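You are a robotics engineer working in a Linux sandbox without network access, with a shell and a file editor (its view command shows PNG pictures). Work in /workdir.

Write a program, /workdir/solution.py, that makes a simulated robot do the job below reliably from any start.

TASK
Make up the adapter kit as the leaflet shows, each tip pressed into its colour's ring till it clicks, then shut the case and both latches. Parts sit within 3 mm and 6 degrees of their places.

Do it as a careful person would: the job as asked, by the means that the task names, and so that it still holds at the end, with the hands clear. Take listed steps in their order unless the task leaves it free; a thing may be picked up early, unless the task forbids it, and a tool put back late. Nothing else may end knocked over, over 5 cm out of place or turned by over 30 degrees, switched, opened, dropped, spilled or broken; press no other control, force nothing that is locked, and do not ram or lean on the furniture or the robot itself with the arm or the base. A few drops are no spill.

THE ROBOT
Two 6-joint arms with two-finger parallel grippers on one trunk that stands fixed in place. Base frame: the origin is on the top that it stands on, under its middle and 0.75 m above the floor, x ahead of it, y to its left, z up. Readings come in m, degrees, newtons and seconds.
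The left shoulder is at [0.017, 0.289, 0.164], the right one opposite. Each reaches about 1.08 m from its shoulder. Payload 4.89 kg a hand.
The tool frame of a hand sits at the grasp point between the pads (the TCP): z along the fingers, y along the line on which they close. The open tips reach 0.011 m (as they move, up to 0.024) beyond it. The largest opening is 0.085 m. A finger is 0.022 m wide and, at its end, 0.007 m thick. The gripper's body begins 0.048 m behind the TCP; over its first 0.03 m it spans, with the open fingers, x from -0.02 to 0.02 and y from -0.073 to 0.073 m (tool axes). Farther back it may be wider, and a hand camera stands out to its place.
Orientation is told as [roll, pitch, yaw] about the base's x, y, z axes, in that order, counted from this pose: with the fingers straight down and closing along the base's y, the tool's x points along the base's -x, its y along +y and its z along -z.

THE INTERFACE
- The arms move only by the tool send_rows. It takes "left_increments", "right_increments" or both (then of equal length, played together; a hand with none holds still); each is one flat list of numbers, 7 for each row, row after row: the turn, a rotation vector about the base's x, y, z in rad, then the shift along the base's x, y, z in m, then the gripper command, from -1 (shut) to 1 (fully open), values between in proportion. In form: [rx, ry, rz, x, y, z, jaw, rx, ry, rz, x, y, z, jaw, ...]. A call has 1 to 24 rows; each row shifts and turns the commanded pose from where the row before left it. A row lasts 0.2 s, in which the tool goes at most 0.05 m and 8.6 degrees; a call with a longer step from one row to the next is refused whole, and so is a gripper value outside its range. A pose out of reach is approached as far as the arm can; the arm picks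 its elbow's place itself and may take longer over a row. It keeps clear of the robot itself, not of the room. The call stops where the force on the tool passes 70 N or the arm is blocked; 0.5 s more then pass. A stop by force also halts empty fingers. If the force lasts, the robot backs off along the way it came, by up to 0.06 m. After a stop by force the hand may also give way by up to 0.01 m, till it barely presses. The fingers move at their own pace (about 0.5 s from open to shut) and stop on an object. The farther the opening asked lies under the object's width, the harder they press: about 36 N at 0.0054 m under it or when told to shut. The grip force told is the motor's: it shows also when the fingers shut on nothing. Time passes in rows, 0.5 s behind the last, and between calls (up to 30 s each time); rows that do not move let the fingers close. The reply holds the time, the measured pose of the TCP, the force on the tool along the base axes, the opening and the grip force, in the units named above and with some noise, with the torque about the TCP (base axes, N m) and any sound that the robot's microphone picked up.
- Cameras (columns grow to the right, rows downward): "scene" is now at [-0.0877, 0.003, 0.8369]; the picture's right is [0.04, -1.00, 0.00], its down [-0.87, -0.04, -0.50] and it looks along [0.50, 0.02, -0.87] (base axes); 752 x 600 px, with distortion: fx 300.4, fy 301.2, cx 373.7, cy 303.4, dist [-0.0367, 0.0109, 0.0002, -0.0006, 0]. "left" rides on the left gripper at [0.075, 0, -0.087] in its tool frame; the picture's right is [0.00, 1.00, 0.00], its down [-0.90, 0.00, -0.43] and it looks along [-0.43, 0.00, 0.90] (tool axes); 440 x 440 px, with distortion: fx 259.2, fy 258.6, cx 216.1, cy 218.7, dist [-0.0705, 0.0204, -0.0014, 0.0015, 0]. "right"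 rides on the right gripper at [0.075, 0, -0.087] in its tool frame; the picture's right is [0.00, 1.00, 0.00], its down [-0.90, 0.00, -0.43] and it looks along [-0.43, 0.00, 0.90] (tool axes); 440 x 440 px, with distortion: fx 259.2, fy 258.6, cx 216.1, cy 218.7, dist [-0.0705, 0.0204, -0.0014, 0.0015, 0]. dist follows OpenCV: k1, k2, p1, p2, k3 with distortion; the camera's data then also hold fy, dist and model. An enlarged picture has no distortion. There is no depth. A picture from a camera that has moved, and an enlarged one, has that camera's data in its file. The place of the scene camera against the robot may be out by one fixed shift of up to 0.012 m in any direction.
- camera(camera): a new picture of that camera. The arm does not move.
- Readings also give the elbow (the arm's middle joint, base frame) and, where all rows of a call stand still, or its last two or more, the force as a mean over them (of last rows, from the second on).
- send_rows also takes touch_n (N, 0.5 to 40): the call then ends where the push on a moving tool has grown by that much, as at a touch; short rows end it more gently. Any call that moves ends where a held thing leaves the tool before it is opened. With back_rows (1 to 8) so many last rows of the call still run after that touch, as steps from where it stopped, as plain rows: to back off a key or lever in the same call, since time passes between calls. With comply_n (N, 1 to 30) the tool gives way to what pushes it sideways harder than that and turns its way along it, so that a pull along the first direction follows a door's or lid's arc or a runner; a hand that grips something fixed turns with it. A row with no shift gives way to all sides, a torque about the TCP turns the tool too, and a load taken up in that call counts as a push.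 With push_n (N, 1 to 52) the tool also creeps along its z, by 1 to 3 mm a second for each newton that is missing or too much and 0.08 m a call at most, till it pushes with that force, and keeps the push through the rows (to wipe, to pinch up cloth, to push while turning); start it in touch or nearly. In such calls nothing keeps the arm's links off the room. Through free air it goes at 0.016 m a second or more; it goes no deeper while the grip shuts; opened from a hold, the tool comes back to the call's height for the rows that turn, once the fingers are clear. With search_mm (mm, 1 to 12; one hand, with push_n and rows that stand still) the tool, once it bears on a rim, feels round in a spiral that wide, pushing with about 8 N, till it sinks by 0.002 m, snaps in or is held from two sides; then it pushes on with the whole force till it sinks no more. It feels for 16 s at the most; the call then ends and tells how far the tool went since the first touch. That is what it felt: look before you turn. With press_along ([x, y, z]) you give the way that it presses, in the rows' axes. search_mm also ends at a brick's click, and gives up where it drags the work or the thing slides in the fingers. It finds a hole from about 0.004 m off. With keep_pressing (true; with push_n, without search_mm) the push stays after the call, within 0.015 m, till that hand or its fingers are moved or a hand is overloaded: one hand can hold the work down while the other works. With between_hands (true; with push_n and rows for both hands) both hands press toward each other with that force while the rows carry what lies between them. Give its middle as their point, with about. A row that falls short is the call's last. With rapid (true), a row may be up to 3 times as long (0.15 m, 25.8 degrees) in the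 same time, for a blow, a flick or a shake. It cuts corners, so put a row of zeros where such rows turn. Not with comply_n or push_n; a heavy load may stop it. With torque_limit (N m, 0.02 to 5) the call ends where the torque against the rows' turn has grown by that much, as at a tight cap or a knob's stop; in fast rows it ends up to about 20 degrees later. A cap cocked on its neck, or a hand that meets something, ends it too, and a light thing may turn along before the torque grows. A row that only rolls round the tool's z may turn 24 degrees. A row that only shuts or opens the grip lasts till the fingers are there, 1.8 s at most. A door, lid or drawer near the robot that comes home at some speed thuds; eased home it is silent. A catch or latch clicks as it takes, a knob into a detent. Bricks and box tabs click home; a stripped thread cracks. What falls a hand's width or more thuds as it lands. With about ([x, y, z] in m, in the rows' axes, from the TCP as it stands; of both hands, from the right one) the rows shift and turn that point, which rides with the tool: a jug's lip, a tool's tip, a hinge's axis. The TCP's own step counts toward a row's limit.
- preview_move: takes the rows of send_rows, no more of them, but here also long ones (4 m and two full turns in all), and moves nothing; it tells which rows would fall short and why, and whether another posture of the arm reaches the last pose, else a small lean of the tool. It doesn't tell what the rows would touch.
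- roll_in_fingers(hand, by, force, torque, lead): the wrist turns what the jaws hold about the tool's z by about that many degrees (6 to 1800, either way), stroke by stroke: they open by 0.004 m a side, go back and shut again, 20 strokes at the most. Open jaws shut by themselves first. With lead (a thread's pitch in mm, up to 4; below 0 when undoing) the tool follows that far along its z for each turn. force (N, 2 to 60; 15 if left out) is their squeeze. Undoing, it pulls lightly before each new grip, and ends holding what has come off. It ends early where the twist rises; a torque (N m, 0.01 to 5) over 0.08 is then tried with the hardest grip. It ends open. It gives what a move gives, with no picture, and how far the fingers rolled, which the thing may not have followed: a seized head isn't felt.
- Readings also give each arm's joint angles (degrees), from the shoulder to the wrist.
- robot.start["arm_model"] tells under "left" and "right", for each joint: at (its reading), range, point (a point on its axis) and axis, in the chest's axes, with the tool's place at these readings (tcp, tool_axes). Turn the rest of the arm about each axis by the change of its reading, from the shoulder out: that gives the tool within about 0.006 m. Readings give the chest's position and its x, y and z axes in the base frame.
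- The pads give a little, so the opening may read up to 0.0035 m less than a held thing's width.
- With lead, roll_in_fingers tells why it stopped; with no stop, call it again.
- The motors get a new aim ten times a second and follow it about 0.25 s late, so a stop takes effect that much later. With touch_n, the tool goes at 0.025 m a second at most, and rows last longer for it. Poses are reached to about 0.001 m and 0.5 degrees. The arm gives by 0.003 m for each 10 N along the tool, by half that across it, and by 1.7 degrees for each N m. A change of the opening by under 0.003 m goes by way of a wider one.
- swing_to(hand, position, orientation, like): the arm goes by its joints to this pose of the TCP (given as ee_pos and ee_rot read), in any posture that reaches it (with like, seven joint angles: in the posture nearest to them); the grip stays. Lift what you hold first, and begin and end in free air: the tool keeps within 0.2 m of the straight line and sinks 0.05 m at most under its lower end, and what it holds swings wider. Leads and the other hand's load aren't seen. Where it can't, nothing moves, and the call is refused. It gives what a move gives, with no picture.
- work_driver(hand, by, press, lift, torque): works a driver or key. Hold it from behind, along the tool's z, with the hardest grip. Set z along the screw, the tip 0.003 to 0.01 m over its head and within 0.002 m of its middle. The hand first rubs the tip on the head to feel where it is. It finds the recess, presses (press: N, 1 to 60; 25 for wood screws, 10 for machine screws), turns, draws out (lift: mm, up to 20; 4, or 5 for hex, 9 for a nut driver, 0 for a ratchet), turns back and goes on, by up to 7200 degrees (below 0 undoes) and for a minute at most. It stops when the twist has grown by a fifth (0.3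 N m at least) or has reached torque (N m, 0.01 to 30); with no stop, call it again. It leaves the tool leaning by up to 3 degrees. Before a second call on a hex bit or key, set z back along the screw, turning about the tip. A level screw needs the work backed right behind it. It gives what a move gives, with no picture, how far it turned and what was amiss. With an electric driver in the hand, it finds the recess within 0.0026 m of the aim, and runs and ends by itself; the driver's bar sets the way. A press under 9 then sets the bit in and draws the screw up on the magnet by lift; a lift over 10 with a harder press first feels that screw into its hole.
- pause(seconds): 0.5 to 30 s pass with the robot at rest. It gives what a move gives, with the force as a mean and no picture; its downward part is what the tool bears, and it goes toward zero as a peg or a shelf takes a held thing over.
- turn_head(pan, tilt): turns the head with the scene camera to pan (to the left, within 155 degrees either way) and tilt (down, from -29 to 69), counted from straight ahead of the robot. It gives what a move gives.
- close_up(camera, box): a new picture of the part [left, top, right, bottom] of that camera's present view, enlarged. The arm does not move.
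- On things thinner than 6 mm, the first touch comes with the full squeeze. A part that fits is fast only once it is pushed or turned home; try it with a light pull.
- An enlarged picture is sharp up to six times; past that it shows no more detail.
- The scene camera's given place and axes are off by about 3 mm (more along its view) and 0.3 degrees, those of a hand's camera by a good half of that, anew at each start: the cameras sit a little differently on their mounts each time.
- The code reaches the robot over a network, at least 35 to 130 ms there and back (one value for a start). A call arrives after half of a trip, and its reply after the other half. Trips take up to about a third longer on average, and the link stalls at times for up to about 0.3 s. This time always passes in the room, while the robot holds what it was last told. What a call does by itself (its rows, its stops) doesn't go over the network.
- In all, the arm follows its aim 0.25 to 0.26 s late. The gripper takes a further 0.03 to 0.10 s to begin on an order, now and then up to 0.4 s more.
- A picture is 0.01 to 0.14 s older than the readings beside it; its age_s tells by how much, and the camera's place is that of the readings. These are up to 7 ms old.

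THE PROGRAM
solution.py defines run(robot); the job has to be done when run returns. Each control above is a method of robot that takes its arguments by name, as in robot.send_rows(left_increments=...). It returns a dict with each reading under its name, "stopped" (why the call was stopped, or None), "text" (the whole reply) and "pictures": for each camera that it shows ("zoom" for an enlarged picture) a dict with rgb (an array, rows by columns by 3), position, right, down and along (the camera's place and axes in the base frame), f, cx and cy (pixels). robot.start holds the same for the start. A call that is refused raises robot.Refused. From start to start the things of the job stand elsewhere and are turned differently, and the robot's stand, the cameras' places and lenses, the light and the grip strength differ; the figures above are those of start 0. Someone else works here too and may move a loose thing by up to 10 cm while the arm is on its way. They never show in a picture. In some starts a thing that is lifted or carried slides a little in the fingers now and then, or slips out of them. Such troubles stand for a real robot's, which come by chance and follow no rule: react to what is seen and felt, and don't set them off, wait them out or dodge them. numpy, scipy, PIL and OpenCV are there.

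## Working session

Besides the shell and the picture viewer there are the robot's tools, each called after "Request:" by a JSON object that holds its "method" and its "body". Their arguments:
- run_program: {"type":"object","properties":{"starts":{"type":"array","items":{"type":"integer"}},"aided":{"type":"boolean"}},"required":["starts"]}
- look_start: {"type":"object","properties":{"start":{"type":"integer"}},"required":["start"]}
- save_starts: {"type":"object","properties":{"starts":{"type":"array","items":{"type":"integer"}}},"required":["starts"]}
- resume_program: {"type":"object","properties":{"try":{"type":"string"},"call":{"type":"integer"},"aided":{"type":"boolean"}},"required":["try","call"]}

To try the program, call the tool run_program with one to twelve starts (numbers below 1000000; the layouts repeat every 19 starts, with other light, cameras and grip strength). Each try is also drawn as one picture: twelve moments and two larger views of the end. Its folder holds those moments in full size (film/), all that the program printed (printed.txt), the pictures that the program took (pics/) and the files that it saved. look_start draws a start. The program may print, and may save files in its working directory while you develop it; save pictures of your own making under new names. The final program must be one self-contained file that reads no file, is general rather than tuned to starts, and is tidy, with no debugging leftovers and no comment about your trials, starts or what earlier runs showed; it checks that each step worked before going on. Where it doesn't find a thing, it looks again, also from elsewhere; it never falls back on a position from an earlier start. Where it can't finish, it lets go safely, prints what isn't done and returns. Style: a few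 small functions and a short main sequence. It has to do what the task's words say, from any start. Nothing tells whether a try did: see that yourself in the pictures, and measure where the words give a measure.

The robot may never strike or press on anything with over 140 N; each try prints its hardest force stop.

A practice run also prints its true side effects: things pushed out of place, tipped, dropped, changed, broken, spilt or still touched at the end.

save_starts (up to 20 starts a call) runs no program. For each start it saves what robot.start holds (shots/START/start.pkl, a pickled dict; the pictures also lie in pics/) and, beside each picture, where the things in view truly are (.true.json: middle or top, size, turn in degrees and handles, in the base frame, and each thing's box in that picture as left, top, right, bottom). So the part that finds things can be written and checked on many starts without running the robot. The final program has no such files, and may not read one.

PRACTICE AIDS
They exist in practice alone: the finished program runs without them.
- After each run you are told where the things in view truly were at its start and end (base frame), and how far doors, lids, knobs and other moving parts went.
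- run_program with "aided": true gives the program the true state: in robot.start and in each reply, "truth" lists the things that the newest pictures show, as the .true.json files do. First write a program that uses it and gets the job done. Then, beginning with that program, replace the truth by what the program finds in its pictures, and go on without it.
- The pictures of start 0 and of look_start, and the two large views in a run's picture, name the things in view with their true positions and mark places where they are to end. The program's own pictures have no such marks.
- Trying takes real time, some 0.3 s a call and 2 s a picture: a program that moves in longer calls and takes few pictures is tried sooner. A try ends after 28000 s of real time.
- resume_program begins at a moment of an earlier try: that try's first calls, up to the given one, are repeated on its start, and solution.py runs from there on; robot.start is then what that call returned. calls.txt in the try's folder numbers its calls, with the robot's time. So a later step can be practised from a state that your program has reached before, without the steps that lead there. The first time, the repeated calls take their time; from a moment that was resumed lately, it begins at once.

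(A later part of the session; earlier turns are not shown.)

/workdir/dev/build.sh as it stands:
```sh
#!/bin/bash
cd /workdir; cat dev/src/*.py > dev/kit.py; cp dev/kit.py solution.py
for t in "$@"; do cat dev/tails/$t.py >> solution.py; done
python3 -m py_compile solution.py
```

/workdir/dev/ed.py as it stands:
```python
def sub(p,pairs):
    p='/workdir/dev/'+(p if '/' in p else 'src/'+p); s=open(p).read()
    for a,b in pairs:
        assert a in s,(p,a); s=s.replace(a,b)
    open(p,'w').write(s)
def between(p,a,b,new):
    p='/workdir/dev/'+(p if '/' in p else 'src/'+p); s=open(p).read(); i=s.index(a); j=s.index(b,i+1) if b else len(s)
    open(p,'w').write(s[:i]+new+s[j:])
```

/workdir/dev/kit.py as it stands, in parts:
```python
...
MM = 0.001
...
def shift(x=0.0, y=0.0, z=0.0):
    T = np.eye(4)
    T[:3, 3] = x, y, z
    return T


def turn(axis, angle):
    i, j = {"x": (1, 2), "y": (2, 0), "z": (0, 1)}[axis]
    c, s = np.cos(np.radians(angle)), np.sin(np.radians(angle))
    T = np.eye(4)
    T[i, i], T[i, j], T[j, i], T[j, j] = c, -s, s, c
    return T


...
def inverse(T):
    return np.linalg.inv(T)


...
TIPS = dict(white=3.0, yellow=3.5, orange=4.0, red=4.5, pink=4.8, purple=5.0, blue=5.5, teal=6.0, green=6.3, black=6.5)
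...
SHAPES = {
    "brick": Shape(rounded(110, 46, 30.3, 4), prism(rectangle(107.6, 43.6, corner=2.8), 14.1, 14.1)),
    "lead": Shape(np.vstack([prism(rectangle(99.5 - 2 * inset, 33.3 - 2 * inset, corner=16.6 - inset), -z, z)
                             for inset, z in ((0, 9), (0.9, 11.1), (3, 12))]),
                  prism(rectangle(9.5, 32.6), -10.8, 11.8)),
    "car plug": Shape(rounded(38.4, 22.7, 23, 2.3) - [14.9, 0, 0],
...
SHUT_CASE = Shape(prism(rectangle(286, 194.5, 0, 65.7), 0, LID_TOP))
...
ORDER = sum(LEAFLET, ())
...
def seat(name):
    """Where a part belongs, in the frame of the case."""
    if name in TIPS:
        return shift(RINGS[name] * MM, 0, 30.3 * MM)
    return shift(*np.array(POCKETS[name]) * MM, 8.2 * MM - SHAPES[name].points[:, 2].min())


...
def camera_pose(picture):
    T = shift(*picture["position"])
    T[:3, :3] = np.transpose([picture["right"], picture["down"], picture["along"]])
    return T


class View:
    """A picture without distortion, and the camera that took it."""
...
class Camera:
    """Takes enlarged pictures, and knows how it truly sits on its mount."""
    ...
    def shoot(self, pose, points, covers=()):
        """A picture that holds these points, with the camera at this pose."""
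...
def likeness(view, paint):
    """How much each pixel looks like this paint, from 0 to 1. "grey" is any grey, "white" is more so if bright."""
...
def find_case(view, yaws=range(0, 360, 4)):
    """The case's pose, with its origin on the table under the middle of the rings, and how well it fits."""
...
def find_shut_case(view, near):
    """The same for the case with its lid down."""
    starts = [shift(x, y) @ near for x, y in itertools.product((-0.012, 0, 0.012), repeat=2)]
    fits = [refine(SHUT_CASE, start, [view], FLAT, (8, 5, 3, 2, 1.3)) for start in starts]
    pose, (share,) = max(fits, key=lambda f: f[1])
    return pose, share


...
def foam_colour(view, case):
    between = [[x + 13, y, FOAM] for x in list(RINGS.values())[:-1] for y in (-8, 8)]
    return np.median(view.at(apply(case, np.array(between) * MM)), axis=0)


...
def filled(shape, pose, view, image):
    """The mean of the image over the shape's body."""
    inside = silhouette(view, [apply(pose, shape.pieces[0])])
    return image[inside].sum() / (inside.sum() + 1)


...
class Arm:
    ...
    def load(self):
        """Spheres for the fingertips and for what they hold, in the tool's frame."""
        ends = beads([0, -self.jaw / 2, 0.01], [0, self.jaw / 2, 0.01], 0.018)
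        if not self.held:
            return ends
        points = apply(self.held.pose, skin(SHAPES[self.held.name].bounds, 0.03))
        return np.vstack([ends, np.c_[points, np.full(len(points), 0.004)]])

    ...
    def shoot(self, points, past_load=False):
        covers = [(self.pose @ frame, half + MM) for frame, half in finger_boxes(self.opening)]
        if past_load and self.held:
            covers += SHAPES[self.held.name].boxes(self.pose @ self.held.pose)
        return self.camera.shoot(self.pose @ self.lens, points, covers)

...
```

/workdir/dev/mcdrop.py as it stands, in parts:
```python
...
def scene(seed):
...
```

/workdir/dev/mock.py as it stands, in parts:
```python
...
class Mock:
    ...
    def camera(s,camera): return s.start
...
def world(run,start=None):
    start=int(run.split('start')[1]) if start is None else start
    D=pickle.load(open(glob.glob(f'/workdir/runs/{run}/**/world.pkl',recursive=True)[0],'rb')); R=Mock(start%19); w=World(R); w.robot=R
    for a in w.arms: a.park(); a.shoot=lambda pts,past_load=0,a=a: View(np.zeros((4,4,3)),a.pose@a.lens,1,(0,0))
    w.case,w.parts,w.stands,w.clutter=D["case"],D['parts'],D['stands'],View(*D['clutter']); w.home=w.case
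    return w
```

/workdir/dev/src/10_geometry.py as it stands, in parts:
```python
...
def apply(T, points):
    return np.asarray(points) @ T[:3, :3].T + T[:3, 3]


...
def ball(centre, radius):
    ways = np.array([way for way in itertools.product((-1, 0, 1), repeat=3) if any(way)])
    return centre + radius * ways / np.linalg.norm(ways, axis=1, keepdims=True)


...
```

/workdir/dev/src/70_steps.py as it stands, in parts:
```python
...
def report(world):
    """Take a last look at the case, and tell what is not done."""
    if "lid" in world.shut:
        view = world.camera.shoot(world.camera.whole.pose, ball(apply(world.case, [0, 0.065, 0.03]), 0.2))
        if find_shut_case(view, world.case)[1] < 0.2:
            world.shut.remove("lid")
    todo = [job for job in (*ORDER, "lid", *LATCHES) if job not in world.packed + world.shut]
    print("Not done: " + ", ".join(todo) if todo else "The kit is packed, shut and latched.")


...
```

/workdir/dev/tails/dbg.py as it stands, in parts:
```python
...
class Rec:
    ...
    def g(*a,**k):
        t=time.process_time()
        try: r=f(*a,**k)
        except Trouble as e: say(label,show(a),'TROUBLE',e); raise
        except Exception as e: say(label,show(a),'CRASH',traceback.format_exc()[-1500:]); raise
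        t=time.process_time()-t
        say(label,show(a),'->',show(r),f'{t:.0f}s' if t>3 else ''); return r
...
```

```bash
cd /workdir/runs/035_start40; ls film pics | head -40; cd /workdir/dev; cat > /tmp/sh.py <<'EOF'
import sys; sys.path.insert(0,'/workdir/dev')
import pickle,glob,re
from kit import *
for run in sorted(glob.glob('/workdir/runs/03[45]_start*')):
    st,calls=pickle.load(open(run+'/tape.pkl','rb')); p=st['pictures']['scene']
    l=[x for x in open(run+'/log.txt') if 'find_shut_case' in x]
    if not l: continue
    m=re.search(r'\[([-\d.]+) ([-\d.]+) [-\d.]+ y([-\d]+) t0\]\) -> .*,([\d.]+)\)',l[-1]); case=shift(float(m[1])*MM,float(m[2])*MM)@turn('z',float(m[3]))
    out=[]
    for f in sorted(glob.glob(run+'/film/*.*'))[:12]:
        rgb=cv2.imread(f)[...,::-1]
        if rgb.shape!=p['rgb'].shape: out.append(str(rgb.shape)); continue
        out.append(round(float(find_shut_case(View(rgb,camera_pose(p),p['f'],(p['cx'],p['cy'])),case)[1]),2))
    print(run[-11:],m[4],out)
EOF
OMP_NUM_THREADS=1 python3 /tmp/sh.py
```

```text
film:
00_0s.png
01_25s.png
02_72s.png
03_109s.png
04_142s.png
05_209s.png
06_263s.png
07_372s.png
08_466s.png
09_575s.png
10_798s.png
11_846s.png

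pics:
000_left.json
000_left.png
000_right.json
000_right.png
000_scene.json
000_scene.png
001_left.json
001_left.png
002_right.json
002_right.png
003_scene.json
003_scene.png
007_zoom.json
007_zoom.png
008_zoom.json
008_zoom.png
009_zoom.json
009_zoom.png
010_zoom.json
010_zoom.png
011_zoom.json
011_zoom.png
012_zoom.json
012_zoom.png
015_zoom.json
034_start20 0.632 ['(400, 640, 3)', '(400, 640, 3)', '(400, 640, 3)', '(400, 640, 3)', '(400, 640, 3)', '(400, 640, 3)', '(400, 640, 3)', '(400, 640, 3)', '(400, 640, 3)', '(400, 640, 3)', '(400, 640, 3)', '(400, 640, 3)']
034_start24 0.444 ['(400, 640, 3)', '(400, 640, 3)', '(400, 640, 3)', '(400, 640, 3)', '(400, 640, 3)', '(400, 640, 3)', '(400, 640, 3)', '(400, 640, 3)', '(400, 640, 3)', '(400, 640, 3)', '(400, 640, 3)', '(400, 640, 3)']
034_start26 0.464 ['(400, 640, 3)', '(400, 640, 3)', '(400, 640, 3)', '(400, 640, 3)', '(400, 640, 3)', '(400, 640, 3)', '(400, 640, 3)', '(400, 640, 3)', '(400, 640, 3)', '(400, 640, 3)', '(400, 640, 3)', '(400, 640, 3)']
034_start28 0.579 ['(400, 640, 3)', '(400, 640, 3)', '(400, 640, 3)', '(400, 640, 3)', '(400, 640, 3)', '(400, 640, 3)', '(400, 640, 3)', '(400, 640, 3)', '(400, 640, 3)', '(400, 640, 3)', '(400, 640, 3)', '(400, 640, 3)']
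034_start30 0.492 ['(400, 640, 3)', '(400, 640, 3)', '(400, 640, 3)', '(400, 640, 3)', '(400, 640, 3)', '(400, 640, 3)', '(400, 640, 3)', '(400, 640, 3)', '(400, 640, 3)', '(400, 640, 3)', '(400, 640, 3)', '(400, 640, 3)']
034_start35 0.659 ['(400, 640, 3)', '(400, 640, 3)', '(400, 640, 3)', '(400, 640, 3)', '(400, 640, 3)', '(400, 640, 3)', '(400, 640, 3)', '(400, 640, 3)', '(400, 640, 3)', '(400, 640, 3)', '(400, 640, 3)', '(400, 640, 3)']
034_start41 0.549 ['(400, 640, 3)', '(400, 640, 3)', '(400, 640, 3)', '(400, 640, 3)', '(400, 640, 3)', '(400, 640, 3)', '(400, 640, 3)', '(400, 640, 3)', '(400, 640, 3)', '(400, 640, 3)', '(400, 640, 3)', '(400, 640, 3)']
035_start23 0.461 ['(400, 640, 3)', '(400, 640, 3)', '(400, 640, 3)', '(400, 640, 3)', '(400, 640, 3)', '(400, 640, 3)', '(400, 640, 3)', '(400, 640, 3)', '(400, 640, 3)', '(400, 640, 3)', '(400, 640, 3)', '(400, 640, 3)']
035_start31 0.599 ['(400, 640, 3)', '(400, 640, 3)', '(400, 640, 3)', '(400, 640, 3)', '(400, 640, 3)', '(400, 640, 3)', '(400, 640, 3)', '(400, 640, 3)', '(400, 640, 3)', '(400, 640, 3)', '(400, 640, 3)', '(400, 640, 3)']
035_start32 0.649 ['(400, 640, 3)', '(400, 640, 3)', '(400, 640, 3)', '(400, 640, 3)', '(400, 640, 3)', '(400, 640, 3)', '(400, 640, 3)', '(400, 640, 3)', '(400, 640, 3)', '(400, 640, 3)', '(400, 640, 3)', '(400, 640, 3)']
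035_start34 0.526 ['(400, 640, 3)', '(400, 640, 3)', '(400, 640, 3)', '(400, 640, 3)', '(400, 640, 3)', '(400, 640, 3)', '(400, 640, 3)', '(400, 640, 3)', '(400, 640, 3)', '(400, 640, 3)', '(400, 640, 3)', '(400, 640, 3)']
035_start38 0.599 ['(400, 640, 3)', '(400, 640, 3)', '(400, 640, 3)', '(400, 640, 3)', '(400, 640, 3)', '(400, 640, 3)', '(400, 640, 3)', '(400, 640, 3)', '(400, 640, 3)', '(400, 640, 3)', '(400, 640, 3)', '(400, 640, 3)']
035_start40 0.522 ['(400, 640, 3)', '(400, 640, 3)', '(400, 640, 3)', '(400, 640, 3)', '(400, 640, 3)', '(400, 640, 3)', '(400, 640, 3)', '(400, 640, 3)', '(400, 640, 3)', '(400, 640, 3)', '(400, 640, 3)', '(400, 640, 3)']
035_start44 0.474 ['(400, 640, 3)', '(400, 640, 3)', '(400, 640, 3)', '(400, 640, 3)', '(400, 640, 3)', '(400, 640, 3)', '(400, 640, 3)', '(400, 640, 3)', '(400, 640, 3)', '(400, 640, 3)', '(400, 640, 3)', '(400, 640, 3)']
035_start46 0.62 ['(400, 640, 3)', '(400, 640, 3)', '(400, 640, 3)', '(400, 640, 3)', '(400, 640, 3)', '(400, 640, 3)', '(400, 640, 3)', '(400, 640, 3)', '(400, 640, 3)', '(400, 640, 3)', '(400, 640, 3)', '(400, 640, 3)']
035_start48 0.485 ['(400, 640, 3)', '(400, 640, 3)', '(400, 640, 3)', '(400, 640, 3)', '(400, 640, 3)', '(400, 640, 3)', '(400, 640, 3)', '(400, 640, 3)', '(400, 640, 3)', '(400, 640, 3)', '(400, 640, 3)', '(400, 640, 3)']
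035_start52 0.465 ['(400, 640, 3)', '(400, 640, 3)', '(400, 640, 3)', '(400, 640, 3)', '(400, 640, 3)', '(400, 640, 3)', '(400, 640, 3)', '(400, 640, 3)', '(400, 640, 3)', '(400, 640, 3)', '(400, 640, 3)', '(400, 640, 3)']
035_start55 0.469 ['(400, 640, 3)', '(400, 640, 3)', '(400, 640, 3)', '(400, 640, 3)', '(400, 640, 3)', '(400, 640, 3)', '(400, 640, 3)', '(400, 640, 3)', '(400, 640, 3)', '(400, 640, 3)', '(400, 640, 3)', '(400, 640, 3)']
035_start56 0.666 ['(400, 640, 3)', '(400, 640, 3)', '(400, 640, 3)', '(400, 640, 3)', '(400, 640, 3)', '(400, 640, 3)', '(400, 640, 3)', '(400, 640, 3)', '(400, 640, 3)', '(400, 640, 3)', '(400, 640, 3)', '(400, 640, 3)']
```

```bash
cd /workdir/dev; cat > /tmp/sh.py <<'EOF'
import sys; sys.path.insert(0,'/workdir/dev')
import pickle,glob,re
from kit import *
for run in sorted(glob.glob('/workdir/runs/03[45]_start*')):
    st,calls=pickle.load(open(run+'/tape.pkl','rb')); p=st['pictures']['scene']
    l=[x for x in open(run+'/log.txt') if 'find_shut_case' in x]
    if not l: continue
    m=re.search(r'\[([-\d.]+) ([-\d.]+) [-\d.]+ y([-\d]+) t0\]\) -> .*,([\d.]+)\)',l[-1]); case=shift(float(m[1])*MM,float(m[2])*MM)@turn('z',float(m[3]))
    # open: a scene picture with parked arms is not on the tape, so use the start's
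    tiles=[r['pictures']['zoom'] for n,a,r in calls[:16] if n=='close_up' and a['camera']=='scene']
    V=lambda q,dec=True:View(cv2.imdecode(q['rgb'],1) if dec else q['rgb'],camera_pose(q),q['f'],(q['cx'],q['cy']))
    t=V(tiles[1]); c,sh=find_case(t); white=foam_colour(t,c)
    z=V(calls[-1][2]['pictures']['zoom']); z.white=white; t.white=white
    k=300/z.f; small=View(cv2.resize(z.rgb,None,fx=k,fy=k,interpolation=cv2.INTER_AREA),z.pose,300,z.centre*k,white=white)
    o=V(p,False); o.white=white
    f=lambda v:round(float(filled(SHUT_CASE,case,v,likeness(v,'case'))),2)
    print(run[-11:],m[4],'outline shut',round(find_shut_case(small,case)[1],2),'open',round(find_shut_case(o,case)[1],2),'| colour shut',f(small),'open',f(o),f(t))
EOF
OMP_NUM_THREADS=1 python3 /tmp/sh.py
```

```text
034_start20 0.632 outline shut 0.68 open 0.68 | colour shut 0.7 open 0.13 0.02
034_start24 0.444 outline shut 0.62 open 0.61 | colour shut 0.68 open 0.08 0.03
034_start26 0.464 outline shut 0.62 open 0.64 | colour shut 0.67 open 0.08 0.03
034_start28 0.579 outline shut 0.73 open 0.36 | colour shut 0.71 open 0.01 0.02
034_start30 0.492 outline shut 0.65 open 0.59 | colour shut 0.72 open 0.12 0.02
034_start35 0.659 outline shut 0.7 open 0.58 | colour shut 0.74 open 0.12 0.02
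034_start41 0.549 outline shut 0.73 open 0.63 | colour shut 0.65 open 0.12 0.21
035_start23 0.461 outline shut 0.57 open 0.67 | colour shut 0.76 open 0.1 0.03
035_start31 0.599 outline shut 0.75 open 0.66 | colour shut 0.64 open 0.08 0.02
035_start32 0.649 outline shut 0.68 open 0.52 | colour shut 0.71 open 0.13 0.02
035_start34 0.526 outline shut 0.67 open 0.57 | colour shut 0.55 open 0.04 0.02
035_start38 0.599 outline shut 0.68 open 0.63 | colour shut 0.7 open 0.11 0.02
035_start40 0.522 outline shut 0.77 open 0.64 | colour shut 0.75 open 0.11 0.03
035_start44 0.474 outline shut 0.55 open 0.55 | colour shut 0.64 open 0.04 0.03
035_start46 0.62 outline shut 0.69 open 0.55 | colour shut 0.68 open 0.06 0.02
035_start48 0.485 outline shut 0.76 open 0.6 | colour shut 0.68 open 0.09 0.02
035_start52 0.465 outline shut 0.63 open 0.67 | colour shut 0.6 open 0.12 0.02
035_start55 0.469 outline shut 0.59 open 0.7 | colour shut 0.76 open 0.1 0.03
035_start56 0.666 outline shut 0.69 open 0.52 | colour shut 0.65 open 0.08 0.03
```

```bash
cd /workdir/dev; cat > /tmp/e.py <<'EOF'
import sys; sys.path.insert(0,'/workdir/dev')
from ed import *
sub('70_steps.py',[('''        view = world.camera.shoot(world.camera.whole.pose, ball(apply(world.case, [0, 0.065, 0.03]), 0.2))
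        if find_shut_case(view, world.case)[1] < 0.2:
''','''        view = Camera(world.camera.robot, "scene").whole
        view.white = world.scene.white
        if filled(SHUT_CASE, world.case, view, likeness(view, "case")) < 0.35:  # the foam still shows
''')])
EOF
python3 /tmp/e.py; cd ../runs; for s in 48 56; do echo "=== $s"; grep -B12 "take.*TROUBLE" 035_start$s/log.txt | grep -v "move_part\|put_back" | cut -c1-220; done; echo; grep -h "play.*push_n" 03[45]*/log.txt | wc -l;  grep -h "^.* lower.*,6)" 03[45]*/log.txt | wc -l; grep "play.*push_n" 03[45]*/log.txt | sed 's/{.*}//' | cut -c1-150
```

```text
=== 48
 152  315 seat_part (_,left,UK,_) -> None 4s
 152  315 choose (_,EU) -> (Plan(right 1.1+2.8+1.6 p0 w34 o48),True) 
 152  315 next_move (_,(EU)) -> (EU,Plan(right 1.1+2.8+1.6 p0 w34 o48),True) 
 155  327     fit shows EU [0.4, -0.1, 0.0] [0.0, 0.0, -0.1] [0.77] truth-belief [-0.0, 0.1, 1.1] tilt 33/33 yaw 73.0/-107
 155  327     rate EU 0.76
 157  332     play r 11 {'touch_n': 3} True miss [0.3, -0.6, 2.5] F [0.0, 0.2, 0.1] open 0.0483
 157  332 lower (right,[140.8 -132.2 39.1 y-107 t147],3) -> 0.003 
 163  339 recognise .. -> ((0.729,EU,[154.5 -136.3 17.6 y-107 t33],..),0.282) 3s
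 163  339     found EU 0.73 truth-belief [-0.2, 0.1, 0.7] tilt 33/33 yaw 73.0/-107
 163  339 inspect (_,EU,[154.3 -136.3 17.2 y-107 t33]) -> (0.729,EU,[154.5 -136.3 17.6 y-107 t33],..) 3s
 163  339 take (_,EU,Plan(right 1.1+2.8+1.6 p0 w34 o48)) TROUBLE the fingers did not get hold of the EU
=== 56
  95  206     found purple 0.59 truth-belief [0.3, -0.3, 0.5] tilt 0/0 yaw -24.0/2
  95  206 inspect (_,purple,[227.9 -36.0 19.0 y150 t0]) -> (0.589,purple,[226.7 -36.7 21.5 y2 t0],..) 
  95  206 survey (_,..) -> None 43s
  95  206 choose (_,lead) -> (Plan(left 0.7+1.4+1.5 p10 w33 o41),True) 
  95  206 next_move (_,(lead,brick)) -> (lead,Plan(left 0.7+1.4+1.5 p10 w33 o41),True) 
  98  216     fit shows lead [-0.3, -0.4, 0.0] [0.0, -0.0, 0.1] [0.46] truth-belief [0.5, 0.1, -0.0] tilt 0/0 yaw -6.0/174
  98  216     rate lead 0.5
 100  220     play l 11 {'touch_n': 3} True miss [0.6, 0.7, 1.1] F [-0.3, -0.2, 0.3] open 0.0412
 100  220 lower (left,[296.4 494.4 37.9 y174 t170],3) -> 0.001 
 107  228 recognise .. -> ((0.035,lead,[304.1 477.5 12.0 y18 t0],..),0.035) 
 107  228 inspect (_,lead,[292.5 494.9 12.0 y174 t0]) -> None 
 107  228 take (_,lead,Plan(left 0.7+1.4+1.5 p10 w33 o41)) TROUBLE the fingers did not get hold of the lead

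63
144
034_start20/log.txt: 151  326     play l 1  False miss [-1.9, 2.9, -10.5] F [-0.6, 1.0, 1.2] open 0.0338
034_start24/log.txt: 117  254     play l 1  False miss [-1.3, 3.2, -10.7] F [-0.5, -0.7, 0.5] open 0.0461
034_start24/log.txt: 168  355     play l 1  False miss [-0.9, -0.3, -9.7] F [0.6, -0.9, 1.2] open 0.0339
034_start24/log.txt: 183  386     play l 1  False miss [0.0, 1.9, -10.8] F [0.5, 0.3, 1.8] open 0.0343
034_start24/log.txt: 225  456     play r 1  False miss [0.7, -0.8, -10.9] F [-0.1, 0.3, 0.8] open 0.0231
034_start26/log.txt: 110  234     play l 1  False miss [0.5, -0.4, -10.3] F [0.2, -0.4, 1.2] open 0.034
034_start28/log.txt: 189  447     play l 1  True miss [-1.7, 2.2, -9.8] F [2.1, -2.5, 7.4] open 0.0343
034_start28/log.txt: 246  571     play r 1  False miss [-2.2, -0.7, -11.1] F [-0.2, 0.9, 0.7] open 0.023
034_start30/log.txt: 160  406     play l 1  False miss [-1.7, 0.4, -11.1] F [0.4, -0.3, 1.3] open 0.0339
034_start30/log.txt: 395  865     play r 1  False miss [-1.8, 1.4, -9.7] F [-0.2, 0.4, 0.1] open 0.0124
034_start30/log.txt: 409  890     play r 1  False miss [-2.7, -0.4, -9.6] F [0.5, -0.5, 0.0] open 0.0124
034_start35/log.txt: 235  520     play l 1  False miss [-0.9, -1.5, -10.9] F [0.5, 0.6, 0.9] open 0.0338
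034_start41/log.txt: 129  254     play l 1  False miss [0.2, 0.6, -10.4] F [1.0, 0.2, 1.0] open 0.0339
034_start41/log.txt: 143  291     play l 1  True miss [-7.9, 1.1, -10.1] F [-1.5, -1.1, -2.0] open 0.0461
034_start41/log.txt: 182  366     play r 1  False miss [-0.2, 0.0, -10.7] F [-0.8, -1.2, 1.7] open 0.0341
034_start41/log.txt: 224  439     play r 1  False miss [0.5, 2.2, -10.9] F [0.1, 0.4, 0.5] open 0.0232
034_start47/log.txt: 176  432     play l 1  False miss [-3.2, -0.1, -9.9] F [0.8, -0.2, 1.3] open 0.0341
034_start47/log.txt: 497 1005     play l 1  False miss [-3.3, 0.8, -9.5] F [-0.4, 0.3, 0.3] open 0.0338
034_start47/log.txt: 521 1050     play r 1  False miss [-0.7, -3.0, -10.3] F [-0.8, 0.2, 1.2] open 0.0228
035_start23/log.txt: 111  241     play l 1  False miss [0.6, -1.4, -10.6] F [-0.9, 0.4, 0.4] open 0.0339
035_start23/log.txt: 183  380     play l 1  False miss [-1.9, -0.8, -9.4] F [-0.4, 0.3, 0.8] open 0.034
035_start23/log.txt: 204  426     play l 1  False miss [2.4, 0.0, -11.1] F [0.0, -0.6, 0.5] open 0.0225
035_start23/log.txt: 227  462     play l 1  False miss [-0.1, -1.4, -10.8] F [0.5, -0.2, 0.4] open 0.0226
035_start23/log.txt: 243  496     play r 1  False miss [-1.7, -1.1, -9.6] F [-0.5, 0.7, 0.6] open 0.0119
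035_start23/log.txt: 316  648     play l 1  False miss [-2.2, -0.1, -9.9] F [0.6, -0.3, 0.4] open 0.0125
035_start23/log.txt: 358  729     play l 1  False miss [2.8, -1.2, -9.8] F [-0.3, 0.3, 1.4] open 0.0126
035_start23/log.txt: 404  820     play l 1  False miss [-0.6, 1.5, -9.7] F [-0.1, -0.5, 0.1] open 0.0121
035_start31/log.txt: 125  277     play l 1  False miss [0.1, 1.8, -10.8] F [0.5, -0.1, -2.3] open 0.0458
035_start31/log.txt: 211  502     play l 1  True miss [-4.0, 3.4, -10.2] F [1.3, 0.6, 7.9] open 0.0341
035_start31/log.txt: 263  618     play l 1  False miss [1.7, 1.6, -10.4] F [0.6, -0.6, 0.7] open 0.0228
035_start31/log.txt: 286  662     play r 1  False miss [-0.3, 0.2, -8.5] F [0.9, -0.1, 1.1] open 0.0231
035_start31/log.txt: 364  815     play r 1  False miss [-0.4, -0.1, -8.9] F [-0.2, 0.4, -0.2] open 0.0119
035_start32/log.txt: 232  563     play l 1  False miss [0.0, 0.1, -9.3] F [0.4, -0.1, 1.8] open 0.0339
035_start32/log.txt: 467 1025     play r 1  False miss [0.4, -2.4, -9.9] F [0.9, 1.3, 0.7] open 0.0125
035_start34/log.txt: 111  245     play r 1  False miss [-0.2, -2.9, -10.8] F [1.3, 0.4, 0.4] open 0.034
035_start34/log.txt: 127  279     play l 1  False miss [0.4, 2.1, -6.6] F [-0.4, -0.5, -0.2] open 0.0461
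035_start34/log.txt: 147  319     play l 1  False miss [-4.5, -0.3, -9.5] F [0.0, -0.4, 1.1] open 0.0339
035_start34/log.txt: 210  428     play r 1  False miss [1.6, -1.0, -9.4] F [1.4, 0.4, -0.2] open 0.0228
035_start34/log.txt: 237  470     play r 1  False miss [-0.2, 0.4, -2.3] F [0.0, 0.4, 0.9] open 0.012
035_start38/log.txt: 328  685     play l 1  False miss [-0.4, 0.5, -0.7] F [1.0, 0.6, -3.9] open 0.0119
035_start44/log.txt: 161  397     play l 1  False miss [-2.2, 3.7, -9.4] F [-0.6, -0.2, -0.9] open 0.034
035_start44/log.txt: 184  436     play l 1  False miss [1.6, 0.9, -6.6] F [-0.2, -0.1, -0.9] open 0.0461
035_start44/log.txt: 196  468     play l 1  True miss [1.7, 4.2, -9.1] F [1.4, -7.2, 4.4] open 0.0461
035_start44/log.txt: 268  603     play l 1  False miss [0.2, 0.0, -10.5] F [-0.4, -0.7, 1.4] open 0.0339
035_start44/log.txt: 342  745     play r 1  False miss [-0.2, 0.6, 0.7] F [0.1, -0.8, 0.4] open 0.012
035_start46/log.txt: 126  280     play l 1  False miss [-0.1, 0.5, -10.3] F [0.1, 0.5, -1.9] open 0.0463
035_start46/log.txt: 201  445     play l 1  False miss [-3.1, 1.2, -9.5] F [0.5, 0.2, 0.9] open 0.0339
035_start48/log.txt: 141  304     play l 1  False miss [-4.1, 0.3, -10.4] F [-0.5, 0.7, 0.9] open 0.034
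035_start48/log.txt: 193  417     play l 1  False miss [0.1, 1.5, -10.4] F [0.0, -0.4, 0.5] open 0.0337
035_start48/log.txt: 365  710     play l 1  False miss [0.3, 0.1, -8.9] F [-1.2, 0.7, 0.0] open 0.0124
035_start52/log.txt: 141  330     play l 1  False miss [0.7, -0.2, -10.4] F [-0.4, 0.8, -2.3] open 0.0458
035_start52/log.txt: 176  403     play l 1  False miss [-4.3, 0.9, -10.3] F [-0.7, -0.3, 1.6] open 0.0342
035_start52/log.txt: 227  496     play r 1  False miss [0.1, -1.2, -10.8] F [-1.0, 0.3, 2.0] open 0.0229
035_start52/log.txt: 313  667     play l 1  False miss [1.3, 0.4, -9.8] F [0.2, -0.1, 0.5] open 0.0125
035_start55/log.txt: 118  268     play r 1  False miss [1.5, -0.3, -10.9] F [1.7, 1.3, 0.9] open 0.034
035_start55/log.txt: 146  317     play l 1  False miss [-0.6, 1.0, -11.1] F [0.0, 0.2, 1.0] open 0.0335
035_start55/log.txt: 160  341     play l 1  False miss [0.9, 2.3, -10.7] F [-1.4, -0.2, 1.1] open 0.0338
035_start55/log.txt: 174  367     play l 1  False miss [-0.7, -2.4, -10.8] F [-0.7, -0.7, 0.8] open 0.0338
035_start55/log.txt: 273  570     play l 1  False miss [-0.5, 0.8, -9.7] F [-0.3, 0.8, 1.3] open 0.0125
035_start56/log.txt: 205  420     play l 1  True miss [-4.5, 5.8, -11.4] F [-1.3, -0.4, 5.4] open 0.0342
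035_start56/log.txt: 335  671     play l 1  False miss [0.7, 1.7, -10.4] F [1.0, -1.1, 0.5] open 0.0121
035_start56/log.txt: 451  920     play l 1  False miss [-0.3, 0.1, -0.9] F [0.1, 0.0, -0.2] open 0.0124
035_start56/log.txt: 466  952     play r 1  False miss [1.3, 0.3, -9.8] F [1.1, 1.0, 1.5] open 0.012
```

```bash
cd /workdir/runs; f(){ echo "== $1"; awk -v a=$2 -v b=$3 '$1>=a && $1<=b' $1/log.txt | grep -v "move_part\|put_back\|in_hand\|carry\|choose" | cut -c1-200; }; f 035_start44 335 348; f 035_start38 321 332; f 035_start56 444 456; f 035_start34 230 242
```

```text
== 035_start44
 336  731 take (_,white,Plan(right 2.7+2.0+3.7 p60 w12 o26)) -> None 
 339  739     fit line_up case [0.0, 0.2, 0.0] [-0.0, 0.0, -0.1] [0.82] truth-belief [-0.5, 0.1] yaw -92.0/-92.3
 339  739     hand white [0.4, 0.2, -2.4] truth-belief [0.5, 1.0, 1.9] tilt 3/0 yaw -149.0/-93
 341  744     play r 16 {'touch_n': 10} True miss [-0.2, 0.7, 2.8] F [-0.3, -0.5, 6.0] open 0.012
 341  744 lower (right,[296.6 199.1 45.9 y-93 t120],10) -> -0.0 
 342  745     send_rows {'push_n': 10, 'search_mm': 3, 'press_along': [0, 0, -1]} stopped: stopped in row 1 (right hand): it sank and bears again, or is held from two sides ['heard: snap']
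 342  745     play r 1 {'push_n': 10, 'search_mm': 3, 'press_along': [0, 0, -1]} False miss [-0.2, 0.6, 0.7] F [0.1, -0.8, 0.4] open 0.012
 342  745 press_in (right,white,[296.6 199.1 45.9 y-93 t120]) -> True 
 345  748     fit shows white [-0.0, 0.3, -0.3] [0.5, 0.1, 0.0] [0.55] truth-belief [-0.1, 0.8, 0.7] tilt 1/0 yaw -149.0/-92
 345  748     rate white 0.43
 345  748 seat_part (_,right,white,_) -> None 
 345  748 next_move (_,(orange,yellow)) -> (orange,Plan(left 0.7+0.9+2.3 p10 w12 o26),True) 
== 035_start38
 321  672     play l 11 {'touch_n': 3} True miss [-0.4, -1.8, -0.5] F [-0.2, -1.1, -0.2] open 0.0259
 321  672 lower (left,[337.1 -127.5 44.3 y90 t150],3) -> -0.001 
 323  675 take (_,black,Plan(left 2.7+2.1+3.4 p60 w12 o26)) -> None 
 325  679     fit line_up case [-0.2, -0.9, 0.0] [0.0, 0.0, -0.1] [0.66] truth-belief [-0.1, 0.5] yaw -92.0/-91.5
 325  679     hand black [0.1, -0.3, -4.1] 
 327  684     play l 16 {'touch_n': 10} True miss [-0.2, 0.2, 1.3] F [2.9, 1.4, 4.1] open 0.0119
 327  684 lower (left,[244.4 -11.5 45.1 y89 t120],10) -> -0.002 
 328  685     send_rows {'push_n': 10, 'search_mm': 3, 'press_along': [0, 0, -1]} stopped: stopped in row 1 (left hand): it sank and bears again, or is held from two sides ['heard: snap']
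 328  685     play l 1 {'push_n': 10, 'search_mm': 3, 'press_along': [0, 0, -1]} False miss [-0.4, 0.5, -0.7] F [1.0, 0.6, -3.9] open 0.0119
 328  685 press_in (left,black,[244.4 -11.5 45.1 y89 t120]) -> True 
 331  688     fit shows black [-0.5, -0.3, -0.4] [-0.8, -0.3, -0.0] [0.66] truth-belief [-0.1, -0.1, 0.7] tilt 1/0 yaw 78.0/89
 331  688     rate black 0.52
 331  688 seat_part (_,left,black,_) -> None 
 331  688 next_move (_,(green,teal,blue,purple)) -> (green,Plan(right 0.7+0.8+2.2 p10 w12 o26),True) 
== 035_start56
 445  907 take (_,orange,Plan(left 5.9+3.3+1.7 p30 w12 o26)) -> None 
 448  914     fit line_up case [0.2, 0.1, 0.0] [0.0, 0.0, 0.0] [0.66] truth-belief [-0.4, -0.0] yaw -89.0/-89.0
 448  914     hand orange [0.0, 0.0, 0.0] truth-belief [0.1, -0.7, -0.5] tilt 2/0 yaw 126.0/91
 450  918     send_rows {'touch_n': 10} stopped: stopped in row 16 (left hand): the force on the tool changed by as much as was asked []
 450  918     play l 16 {'touch_n': 10} False miss [0.4, -1.4, 5.5] F [-0.2, -0.3, -0.4] open 0.0124
 450  918 lower (left,[288.6 147.7 55.6 y-89 t150],10) -> 0.003 
 451  920     send_rows {'push_n': 10, 'search_mm': 3, 'press_along': [0, 0, -1]} stopped: stopped in row 1 (left hand): it sank and bears again, or is held from two sides ['heard: snap']
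 451  920     play l 1 {'push_n': 10, 'search_mm': 3, 'press_along': [0, 0, -1]} False miss [-0.3, 0.1, -0.9] F [0.1, 0.0, -0.2] open 0.0124
 451  920 press_in (left,orange,[288.6 147.7 55.6 y-89 t150]) -> True 
 454  922     fit shows orange [0.1, -0.1, 0.8] [-0.3, 0.2, -0.0] [0.59] truth-belief [0.7, 0.0, 1.7] tilt 2/0 yaw 126.0/91
 454  922     rate orange 0.45
 454  922 seat_part (_,left,orange,_) -> None 
 454  922 pack (_,..) -> None 78s
 454  922 next_move (_,..) -> (teal,Plan(right 3.2+3.5+1.2 p30 w12 o26),True) 
== 035_start34
 230  458     play r 11 {'touch_n': 3} True miss [0.0, -0.0, 0.9] F [0.7, -0.2, 0.2] open 0.0261
 230  458 lower (right,[155.6 -140.6 36.8 y-173 t180],3) -> 0.001 
 232  460 take (_,red,Plan(right 0.7+0.8+2.2 p0 w12 o26)) -> None 
 234  464     fit line_up case [0.3, -0.2, 0.0] [0.0, 0.0, 0.4] [0.82] truth-belief [0.1, 0.0] yaw -89.0/-89.4
 234  464     hand red [0.0, 0.0, 0.0] truth-belief [0.1, 0.4, 0.4] tilt 0/0 yaw 147.0/-90
 236  469     send_rows {'touch_n': 10} stopped: stopped in row 16 (right hand): the force on the tool changed by as much as was asked []
 236  469     play r 16 {'touch_n': 10} False miss [0.9, -0.8, 5.6] F [-2.7, 0.0, -3.7] open 0.012
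 236  469 lower (right,[239.4 141.3 46.4 y-89 t180],10) -> 0.003 
 237  470     send_rows {'push_n': 10, 'search_mm': 3, 'press_along': [0, 0, -1]} stopped: stopped in row 1 (right hand): it sank and bears again, or is held from two sides ['heard: snap']
 237  470     play r 1 {'push_n': 10, 'search_mm': 3, 'press_along': [0, 0, -1]} False miss [-0.2, 0.4, -2.3] F [0.0, 0.4, 0.9] open 0.012
 237  470 press_in (right,red,[239.4 141.3 46.4 y-89 t180]) -> True 
 240  473     fit shows red [0.3, -0.3, -0.0] [-1.3, 0.7, 0.0] [0.65] truth-belief [0.5, -0.3, 0.7] tilt 0/0 yaw 147.0/-89
 240  473     rate red 0.52
 240  473 seat_part (_,right,red,_) -> None 
 240  473 next_move (_,(orange,yellow,white)) -> (orange,Plan(left 0.6+0.8+2.3 p0 w12 o26),True) 
```

```bash
cd /workdir/runs; cat > /workdir/dev/final_truth.py <<'EOF'
"last known true pose of every part against its seat (aided runs)"
import sys,pickle,glob
from kit import *
NAME={'white power brick':'brick','tied white lead':'lead','black car plug':'car plug','round pin mains head':'EU','three pin mains head':'UK','flat pin mains head':'US','slant pin mains head':'AU','kit case':'case',**{c+' barrel tip':c for c in TIPS}}
for f in sorted(sum([glob.glob(f'/workdir/runs/{p}/tape.pkl') for p in sys.argv[1:]],[])):
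    st,calls=pickle.load(open(f,'rb')); last={}
    for n,a,r in calls:
        t={NAME.get(x['name'],x['name']):x for x in r.get('truth') or []}
        if 'case' in t:
            for k in t:
                if k in ORDER: last[k]=t[k],t['case']
    out={}
    for k,(x,c) in last.items():
        C=shift(*c['centre'][:2])@turn('z',c['yaw'])@shift(y=-0.062); p=apply(inverse(C),x['centre'])/MM
        pts=SHAPES[k].points; g=apply(seat(k),(pts.min(0)+pts.max(0))/2)/MM
        dy=(x.get('yaw',0)-c['yaw']+180)%360-180
        if k not in('UK','AU','car plug'): dy=(dy+90)%180-90
        if k in TIPS: dy=0
        if np.hypot(*(p-g)[:2])>2.3 or abs(p[2]-g[2])>1.2 or x.get('tilt',0)>2 or abs(dy)>2: out[k]=(p-g).round(1).tolist(),x.get('tilt'),dy
    print(f.split('/')[-2],len(last),out)
EOF
cd ../dev; ./build.sh full dbg; OMP_NUM_THREADS=1 python3 final_truth.py '034*' '035*'
```

```text
034_start20 16 {}
034_start24 17 {}
034_start26 17 {}
034_start28 15 {'UK': ([-0.9, 2.2, -0.2], 0, 0.0)}
034_start30 16 {}
034_start35 16 {}
034_start41 17 {}
034_start47 16 {'white': ([-440.8, 939.1, -769.3], 90, 0), 'purple': ([-23.0, 354.3, -8.3], 0, 0), 'blue': ([-33.0, 327.3, -8.3], 0, 0), 'teal': ([-82.2, 404.0, -8.3], 0, 0), 'green': ([-253.9, 202.8, -19.3], 90, 0)}
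035_start23 17 {}
035_start31 15 {}
035_start32 17 {}
035_start34 17 {}
035_start38 17 {'AU': ([2.0, 1.6, 0.4], 0, 1.0)}
035_start40 17 {}
035_start44 15 {}
035_start46 17 {'brick': ([1.9, 2.0, -0.3], 0, 0.0)}
035_start48 16 {}
035_start52 17 {}
035_start55 16 {}
035_start56 16 {'orange': ([-0.1, 0.1, 1.7], 1, 0)}
```

```bash
cd /workdir/dev; ./build.sh; awk 'length>120' src/*.py; wc -l /workdir/solution.py; tail -150 /workdir/solution.py
```

```text
1879 /workdir/solution.py

# ---------------------------------------------------------------- working the case

Stroke = collections.namedtuple("Stroke", "cost arm poses joints")
PUSHES = {0: (-164, 75), 90: (0, -52), 180: (164, 75), 270: (0, 191)}  # for each way, where the fingers start


def plan_stroke(world, paths, facing=90):
    """The best way to lead shut fingertips along one of these paths, given in mm in the frame of the case."""
    choice, boxes = Stroke(np.inf, None, None, None), world.boxes()
    for arm, (rank, path), flip in itertools.product(world.arms, enumerate(paths), (0, 180)):
        poses = [world.case @ shift(*np.multiply(point, MM)) @ shift(z=fingertip(0)) @ turn("z", facing + flip) @ DOWN
                 for point in path]
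        joints = [arm_joints(arm.side, T) for T in [above(poses[0])] + poses]
        hand = np.vstack([apply(above(poses[0], height), gripper_skin(0)) for height in (0, 0.02, 0.04)])
        if all(q is not None for q in joints) and np.ptp(joints, axis=0)[5] < 120 and distances(hand, boxes).min() > MM:
            slack = min(arm.slack(q, arm.other(parked=True), boxes) for q in joints)
            cost = (effort(joints[0], arm.joints) / 20 + rank + 1000 * max(0.03 - slack, 0)
                    + 100 * max(0.01 - world.from_clutter(hand).min(), 0))
            choice = min(choice, Stroke(cost, arm, poses, joints[0]), key=lambda stroke: stroke.cost)
    return choice


def begin(stroke):
    """Bring the shut fingers to the start of a stroke."""
    if not stroke.arm:
        raise Trouble("the case is out of reach")
    stroke.arm.jaw = 0
    stroke.arm.travel(stroke.joints)
    if stroke.arm.lower(stroke.poses[0], 3) > 3 * MM:
        stroke.arm.rise()
        raise Trouble("something is in the fingers' way")
    return stroke.arm, stroke.poses


def push_case(world, cost):
    """Push the case a little way off, if that makes the given cost a finite one. True if it was pushed."""
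    case, options = world.case, [(np.inf, None, None)]
    loose = [b for name, pose in world.parts.items() if name not in world.packed for b in SHAPES[name].boxes(pose)]
    for (angle, start), length in itertools.product(PUSHES.items(), (26, 42)):
        way = turn("z", angle)[:3, 0]
        stroke = plan_stroke(world, [[np.r_[start, 7] + k * way for k in range(0, length + 9, 2)]], angle)
        world.move_case(case @ shift(*length * MM * way))
        shell = skin(sum(case_boxes(world.case, world.lid), []), 0.01)
        room = np.r_[distances(shell, loose + stand_boxes(*world.stands)), world.from_clutter(shell * [1, 1, 0.1])]
        if stroke.arm and room.min() > 0 and gap(world.case, world.home)[0] < 45 * MM:
            options.append((cost() + length / 4, world.case, stroke))
        world.move_case(case)
    _, pushed, stroke = min(options, key=lambda option: option[0])
    if stroke:
        arm, poses = begin(stroke)
        arm.play(poses + poses[-2:-6:-1], touch_n=15)
        arm.rise()
        world.move_case(pushed)
        world.look_over()
    return bool(stroke)


def swing_lid(world, goal):
    """Tip the lid forward from behind, and ease it down to this angle. True if it got there."""
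    path = []
    for angle in [world.lid] + [angle for angle in range(100, 9, -6) if goal <= angle < world.lid]:
        c, s = np.cos(np.radians(angle)), np.sin(np.radians(angle))
        out, up = (180, 75) if angle == world.lid else (180, 55) if angle > 45 else (170, 44 + 11 * s)
        path.append((166.5 - out * c + up * s, 22 + out * s + up * c))
    end = path[-1] if goal else (0, LID_TOP)
    arm, poses = begin(plan_stroke(world, [[(x, y, z) for y, z in path + [end]] for x in (0, -50, 50, -100, 100)]))
    if arm.play(poses[1:-1]) and (goal or abs(arm.lower(poses[-1], 8, beyond=3)) < 2 * MM):
        world.lid = goal
    arm.rise()
    return world.lid == goal


def tip_lid(world, names, cost):
    """Tip the lid forward a little, if it overhangs one of these parts and is much in the way. True if tipped."""
    now, options = world.lid, [(20, None)]
    if distances(np.array([world.parts[name][:3, 3] for name in names]), case_boxes(world.case, now)[1]).min() < 0.1:
        for world.lid in [angle for angle in (88, 70) if angle < now]:
            options.append((cost() + (now - world.lid) / 8, world.lid))
    world.lid, (_, goal) = now, min(options, key=lambda option: option[0])
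    if goal and swing_lid(world, goal):
        world.measure_case()
    return bool(goal)


def shut_latch(world, x):
    """Swing a latch up with the fingertips, and push it home. True if it clicks."""
    angles = np.radians(np.arange(80, 19, -5))
    arc = np.c_[np.full(13, x), -48.5 - 30.5 * np.sin(angles), 3.2 + 24.4 * (np.cos(angles) - 0.17)]
    path = np.vstack([arc[0] - [0, 4.5, 0], arc, arc[-1] + np.outer(range(1, 9), [0, 1.5, 0])])
    paths = [path + [aside, 0, 0] for aside in (0, -10, 10)]
    if not plan_stroke(world, paths).arm:
        push_case(world, lambda: plan_stroke(world, paths).cost)
    arm, poses = begin(plan_stroke(world, paths))
    arm.heard = ""
    for part in [poses[1:-8]] + [[pose] for pose in poses[-8:]]:
        if "click" not in arm.heard:
            arm.play(part)
    arm.line(shift(*-0.008 * world.case[:3, 1]) @ arm.aim)
    arm.rise()
    return "click" in arm.heard


def insist(world, what, step, *details):
    """Try a step up to three times, with a new look at the case after each failure."""
    for _ in range(3):
        try:
            if step(world, *details):
                return world.shut.append(what)
        except Trouble as trouble:
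            print(trouble)
        world.look_over()
    raise Trouble("the %s does not shut" % what)


def withdraw(world):
    """Leave the hands empty and clear of the table."""
    for step in [lambda: put_back(world)] + [arm.park for arm in world.arms]:
        try:
            step()
        except Exception as trouble:
            print(trouble)


def report(world):
    """Take a last look at the case, and tell what is not done."""
    if "lid" in world.shut:
        view = Camera(world.camera.robot, "scene").whole
        view.white = world.scene.white
        if filled(SHUT_CASE, world.case, view, likeness(view, "case")) < 0.35:  # the foam still shows
            world.shut.remove("lid")
    todo = [job for job in (*ORDER, "lid", *LATCHES) if job not in world.packed + world.shut]
    print("Not done: " + ", ".join(todo) if todo else "The kit is packed, shut and latched.")


def run(robot):
    world = World(robot)
    try:
        world.look_over()
        world.calibrate()
        world.survey(ORDER)
        for names in (*LEAFLET, ORDER):  # the last round is for what had to be taken out again
            pack(world, names)
        insist(world, "lid", swing_lid, 0)
        for latch, x in LATCHES.items():
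            insist(world, latch, shut_latch, x)
    except Exception as trouble:
        print(trouble)
    withdraw(world)
    report(world)
```

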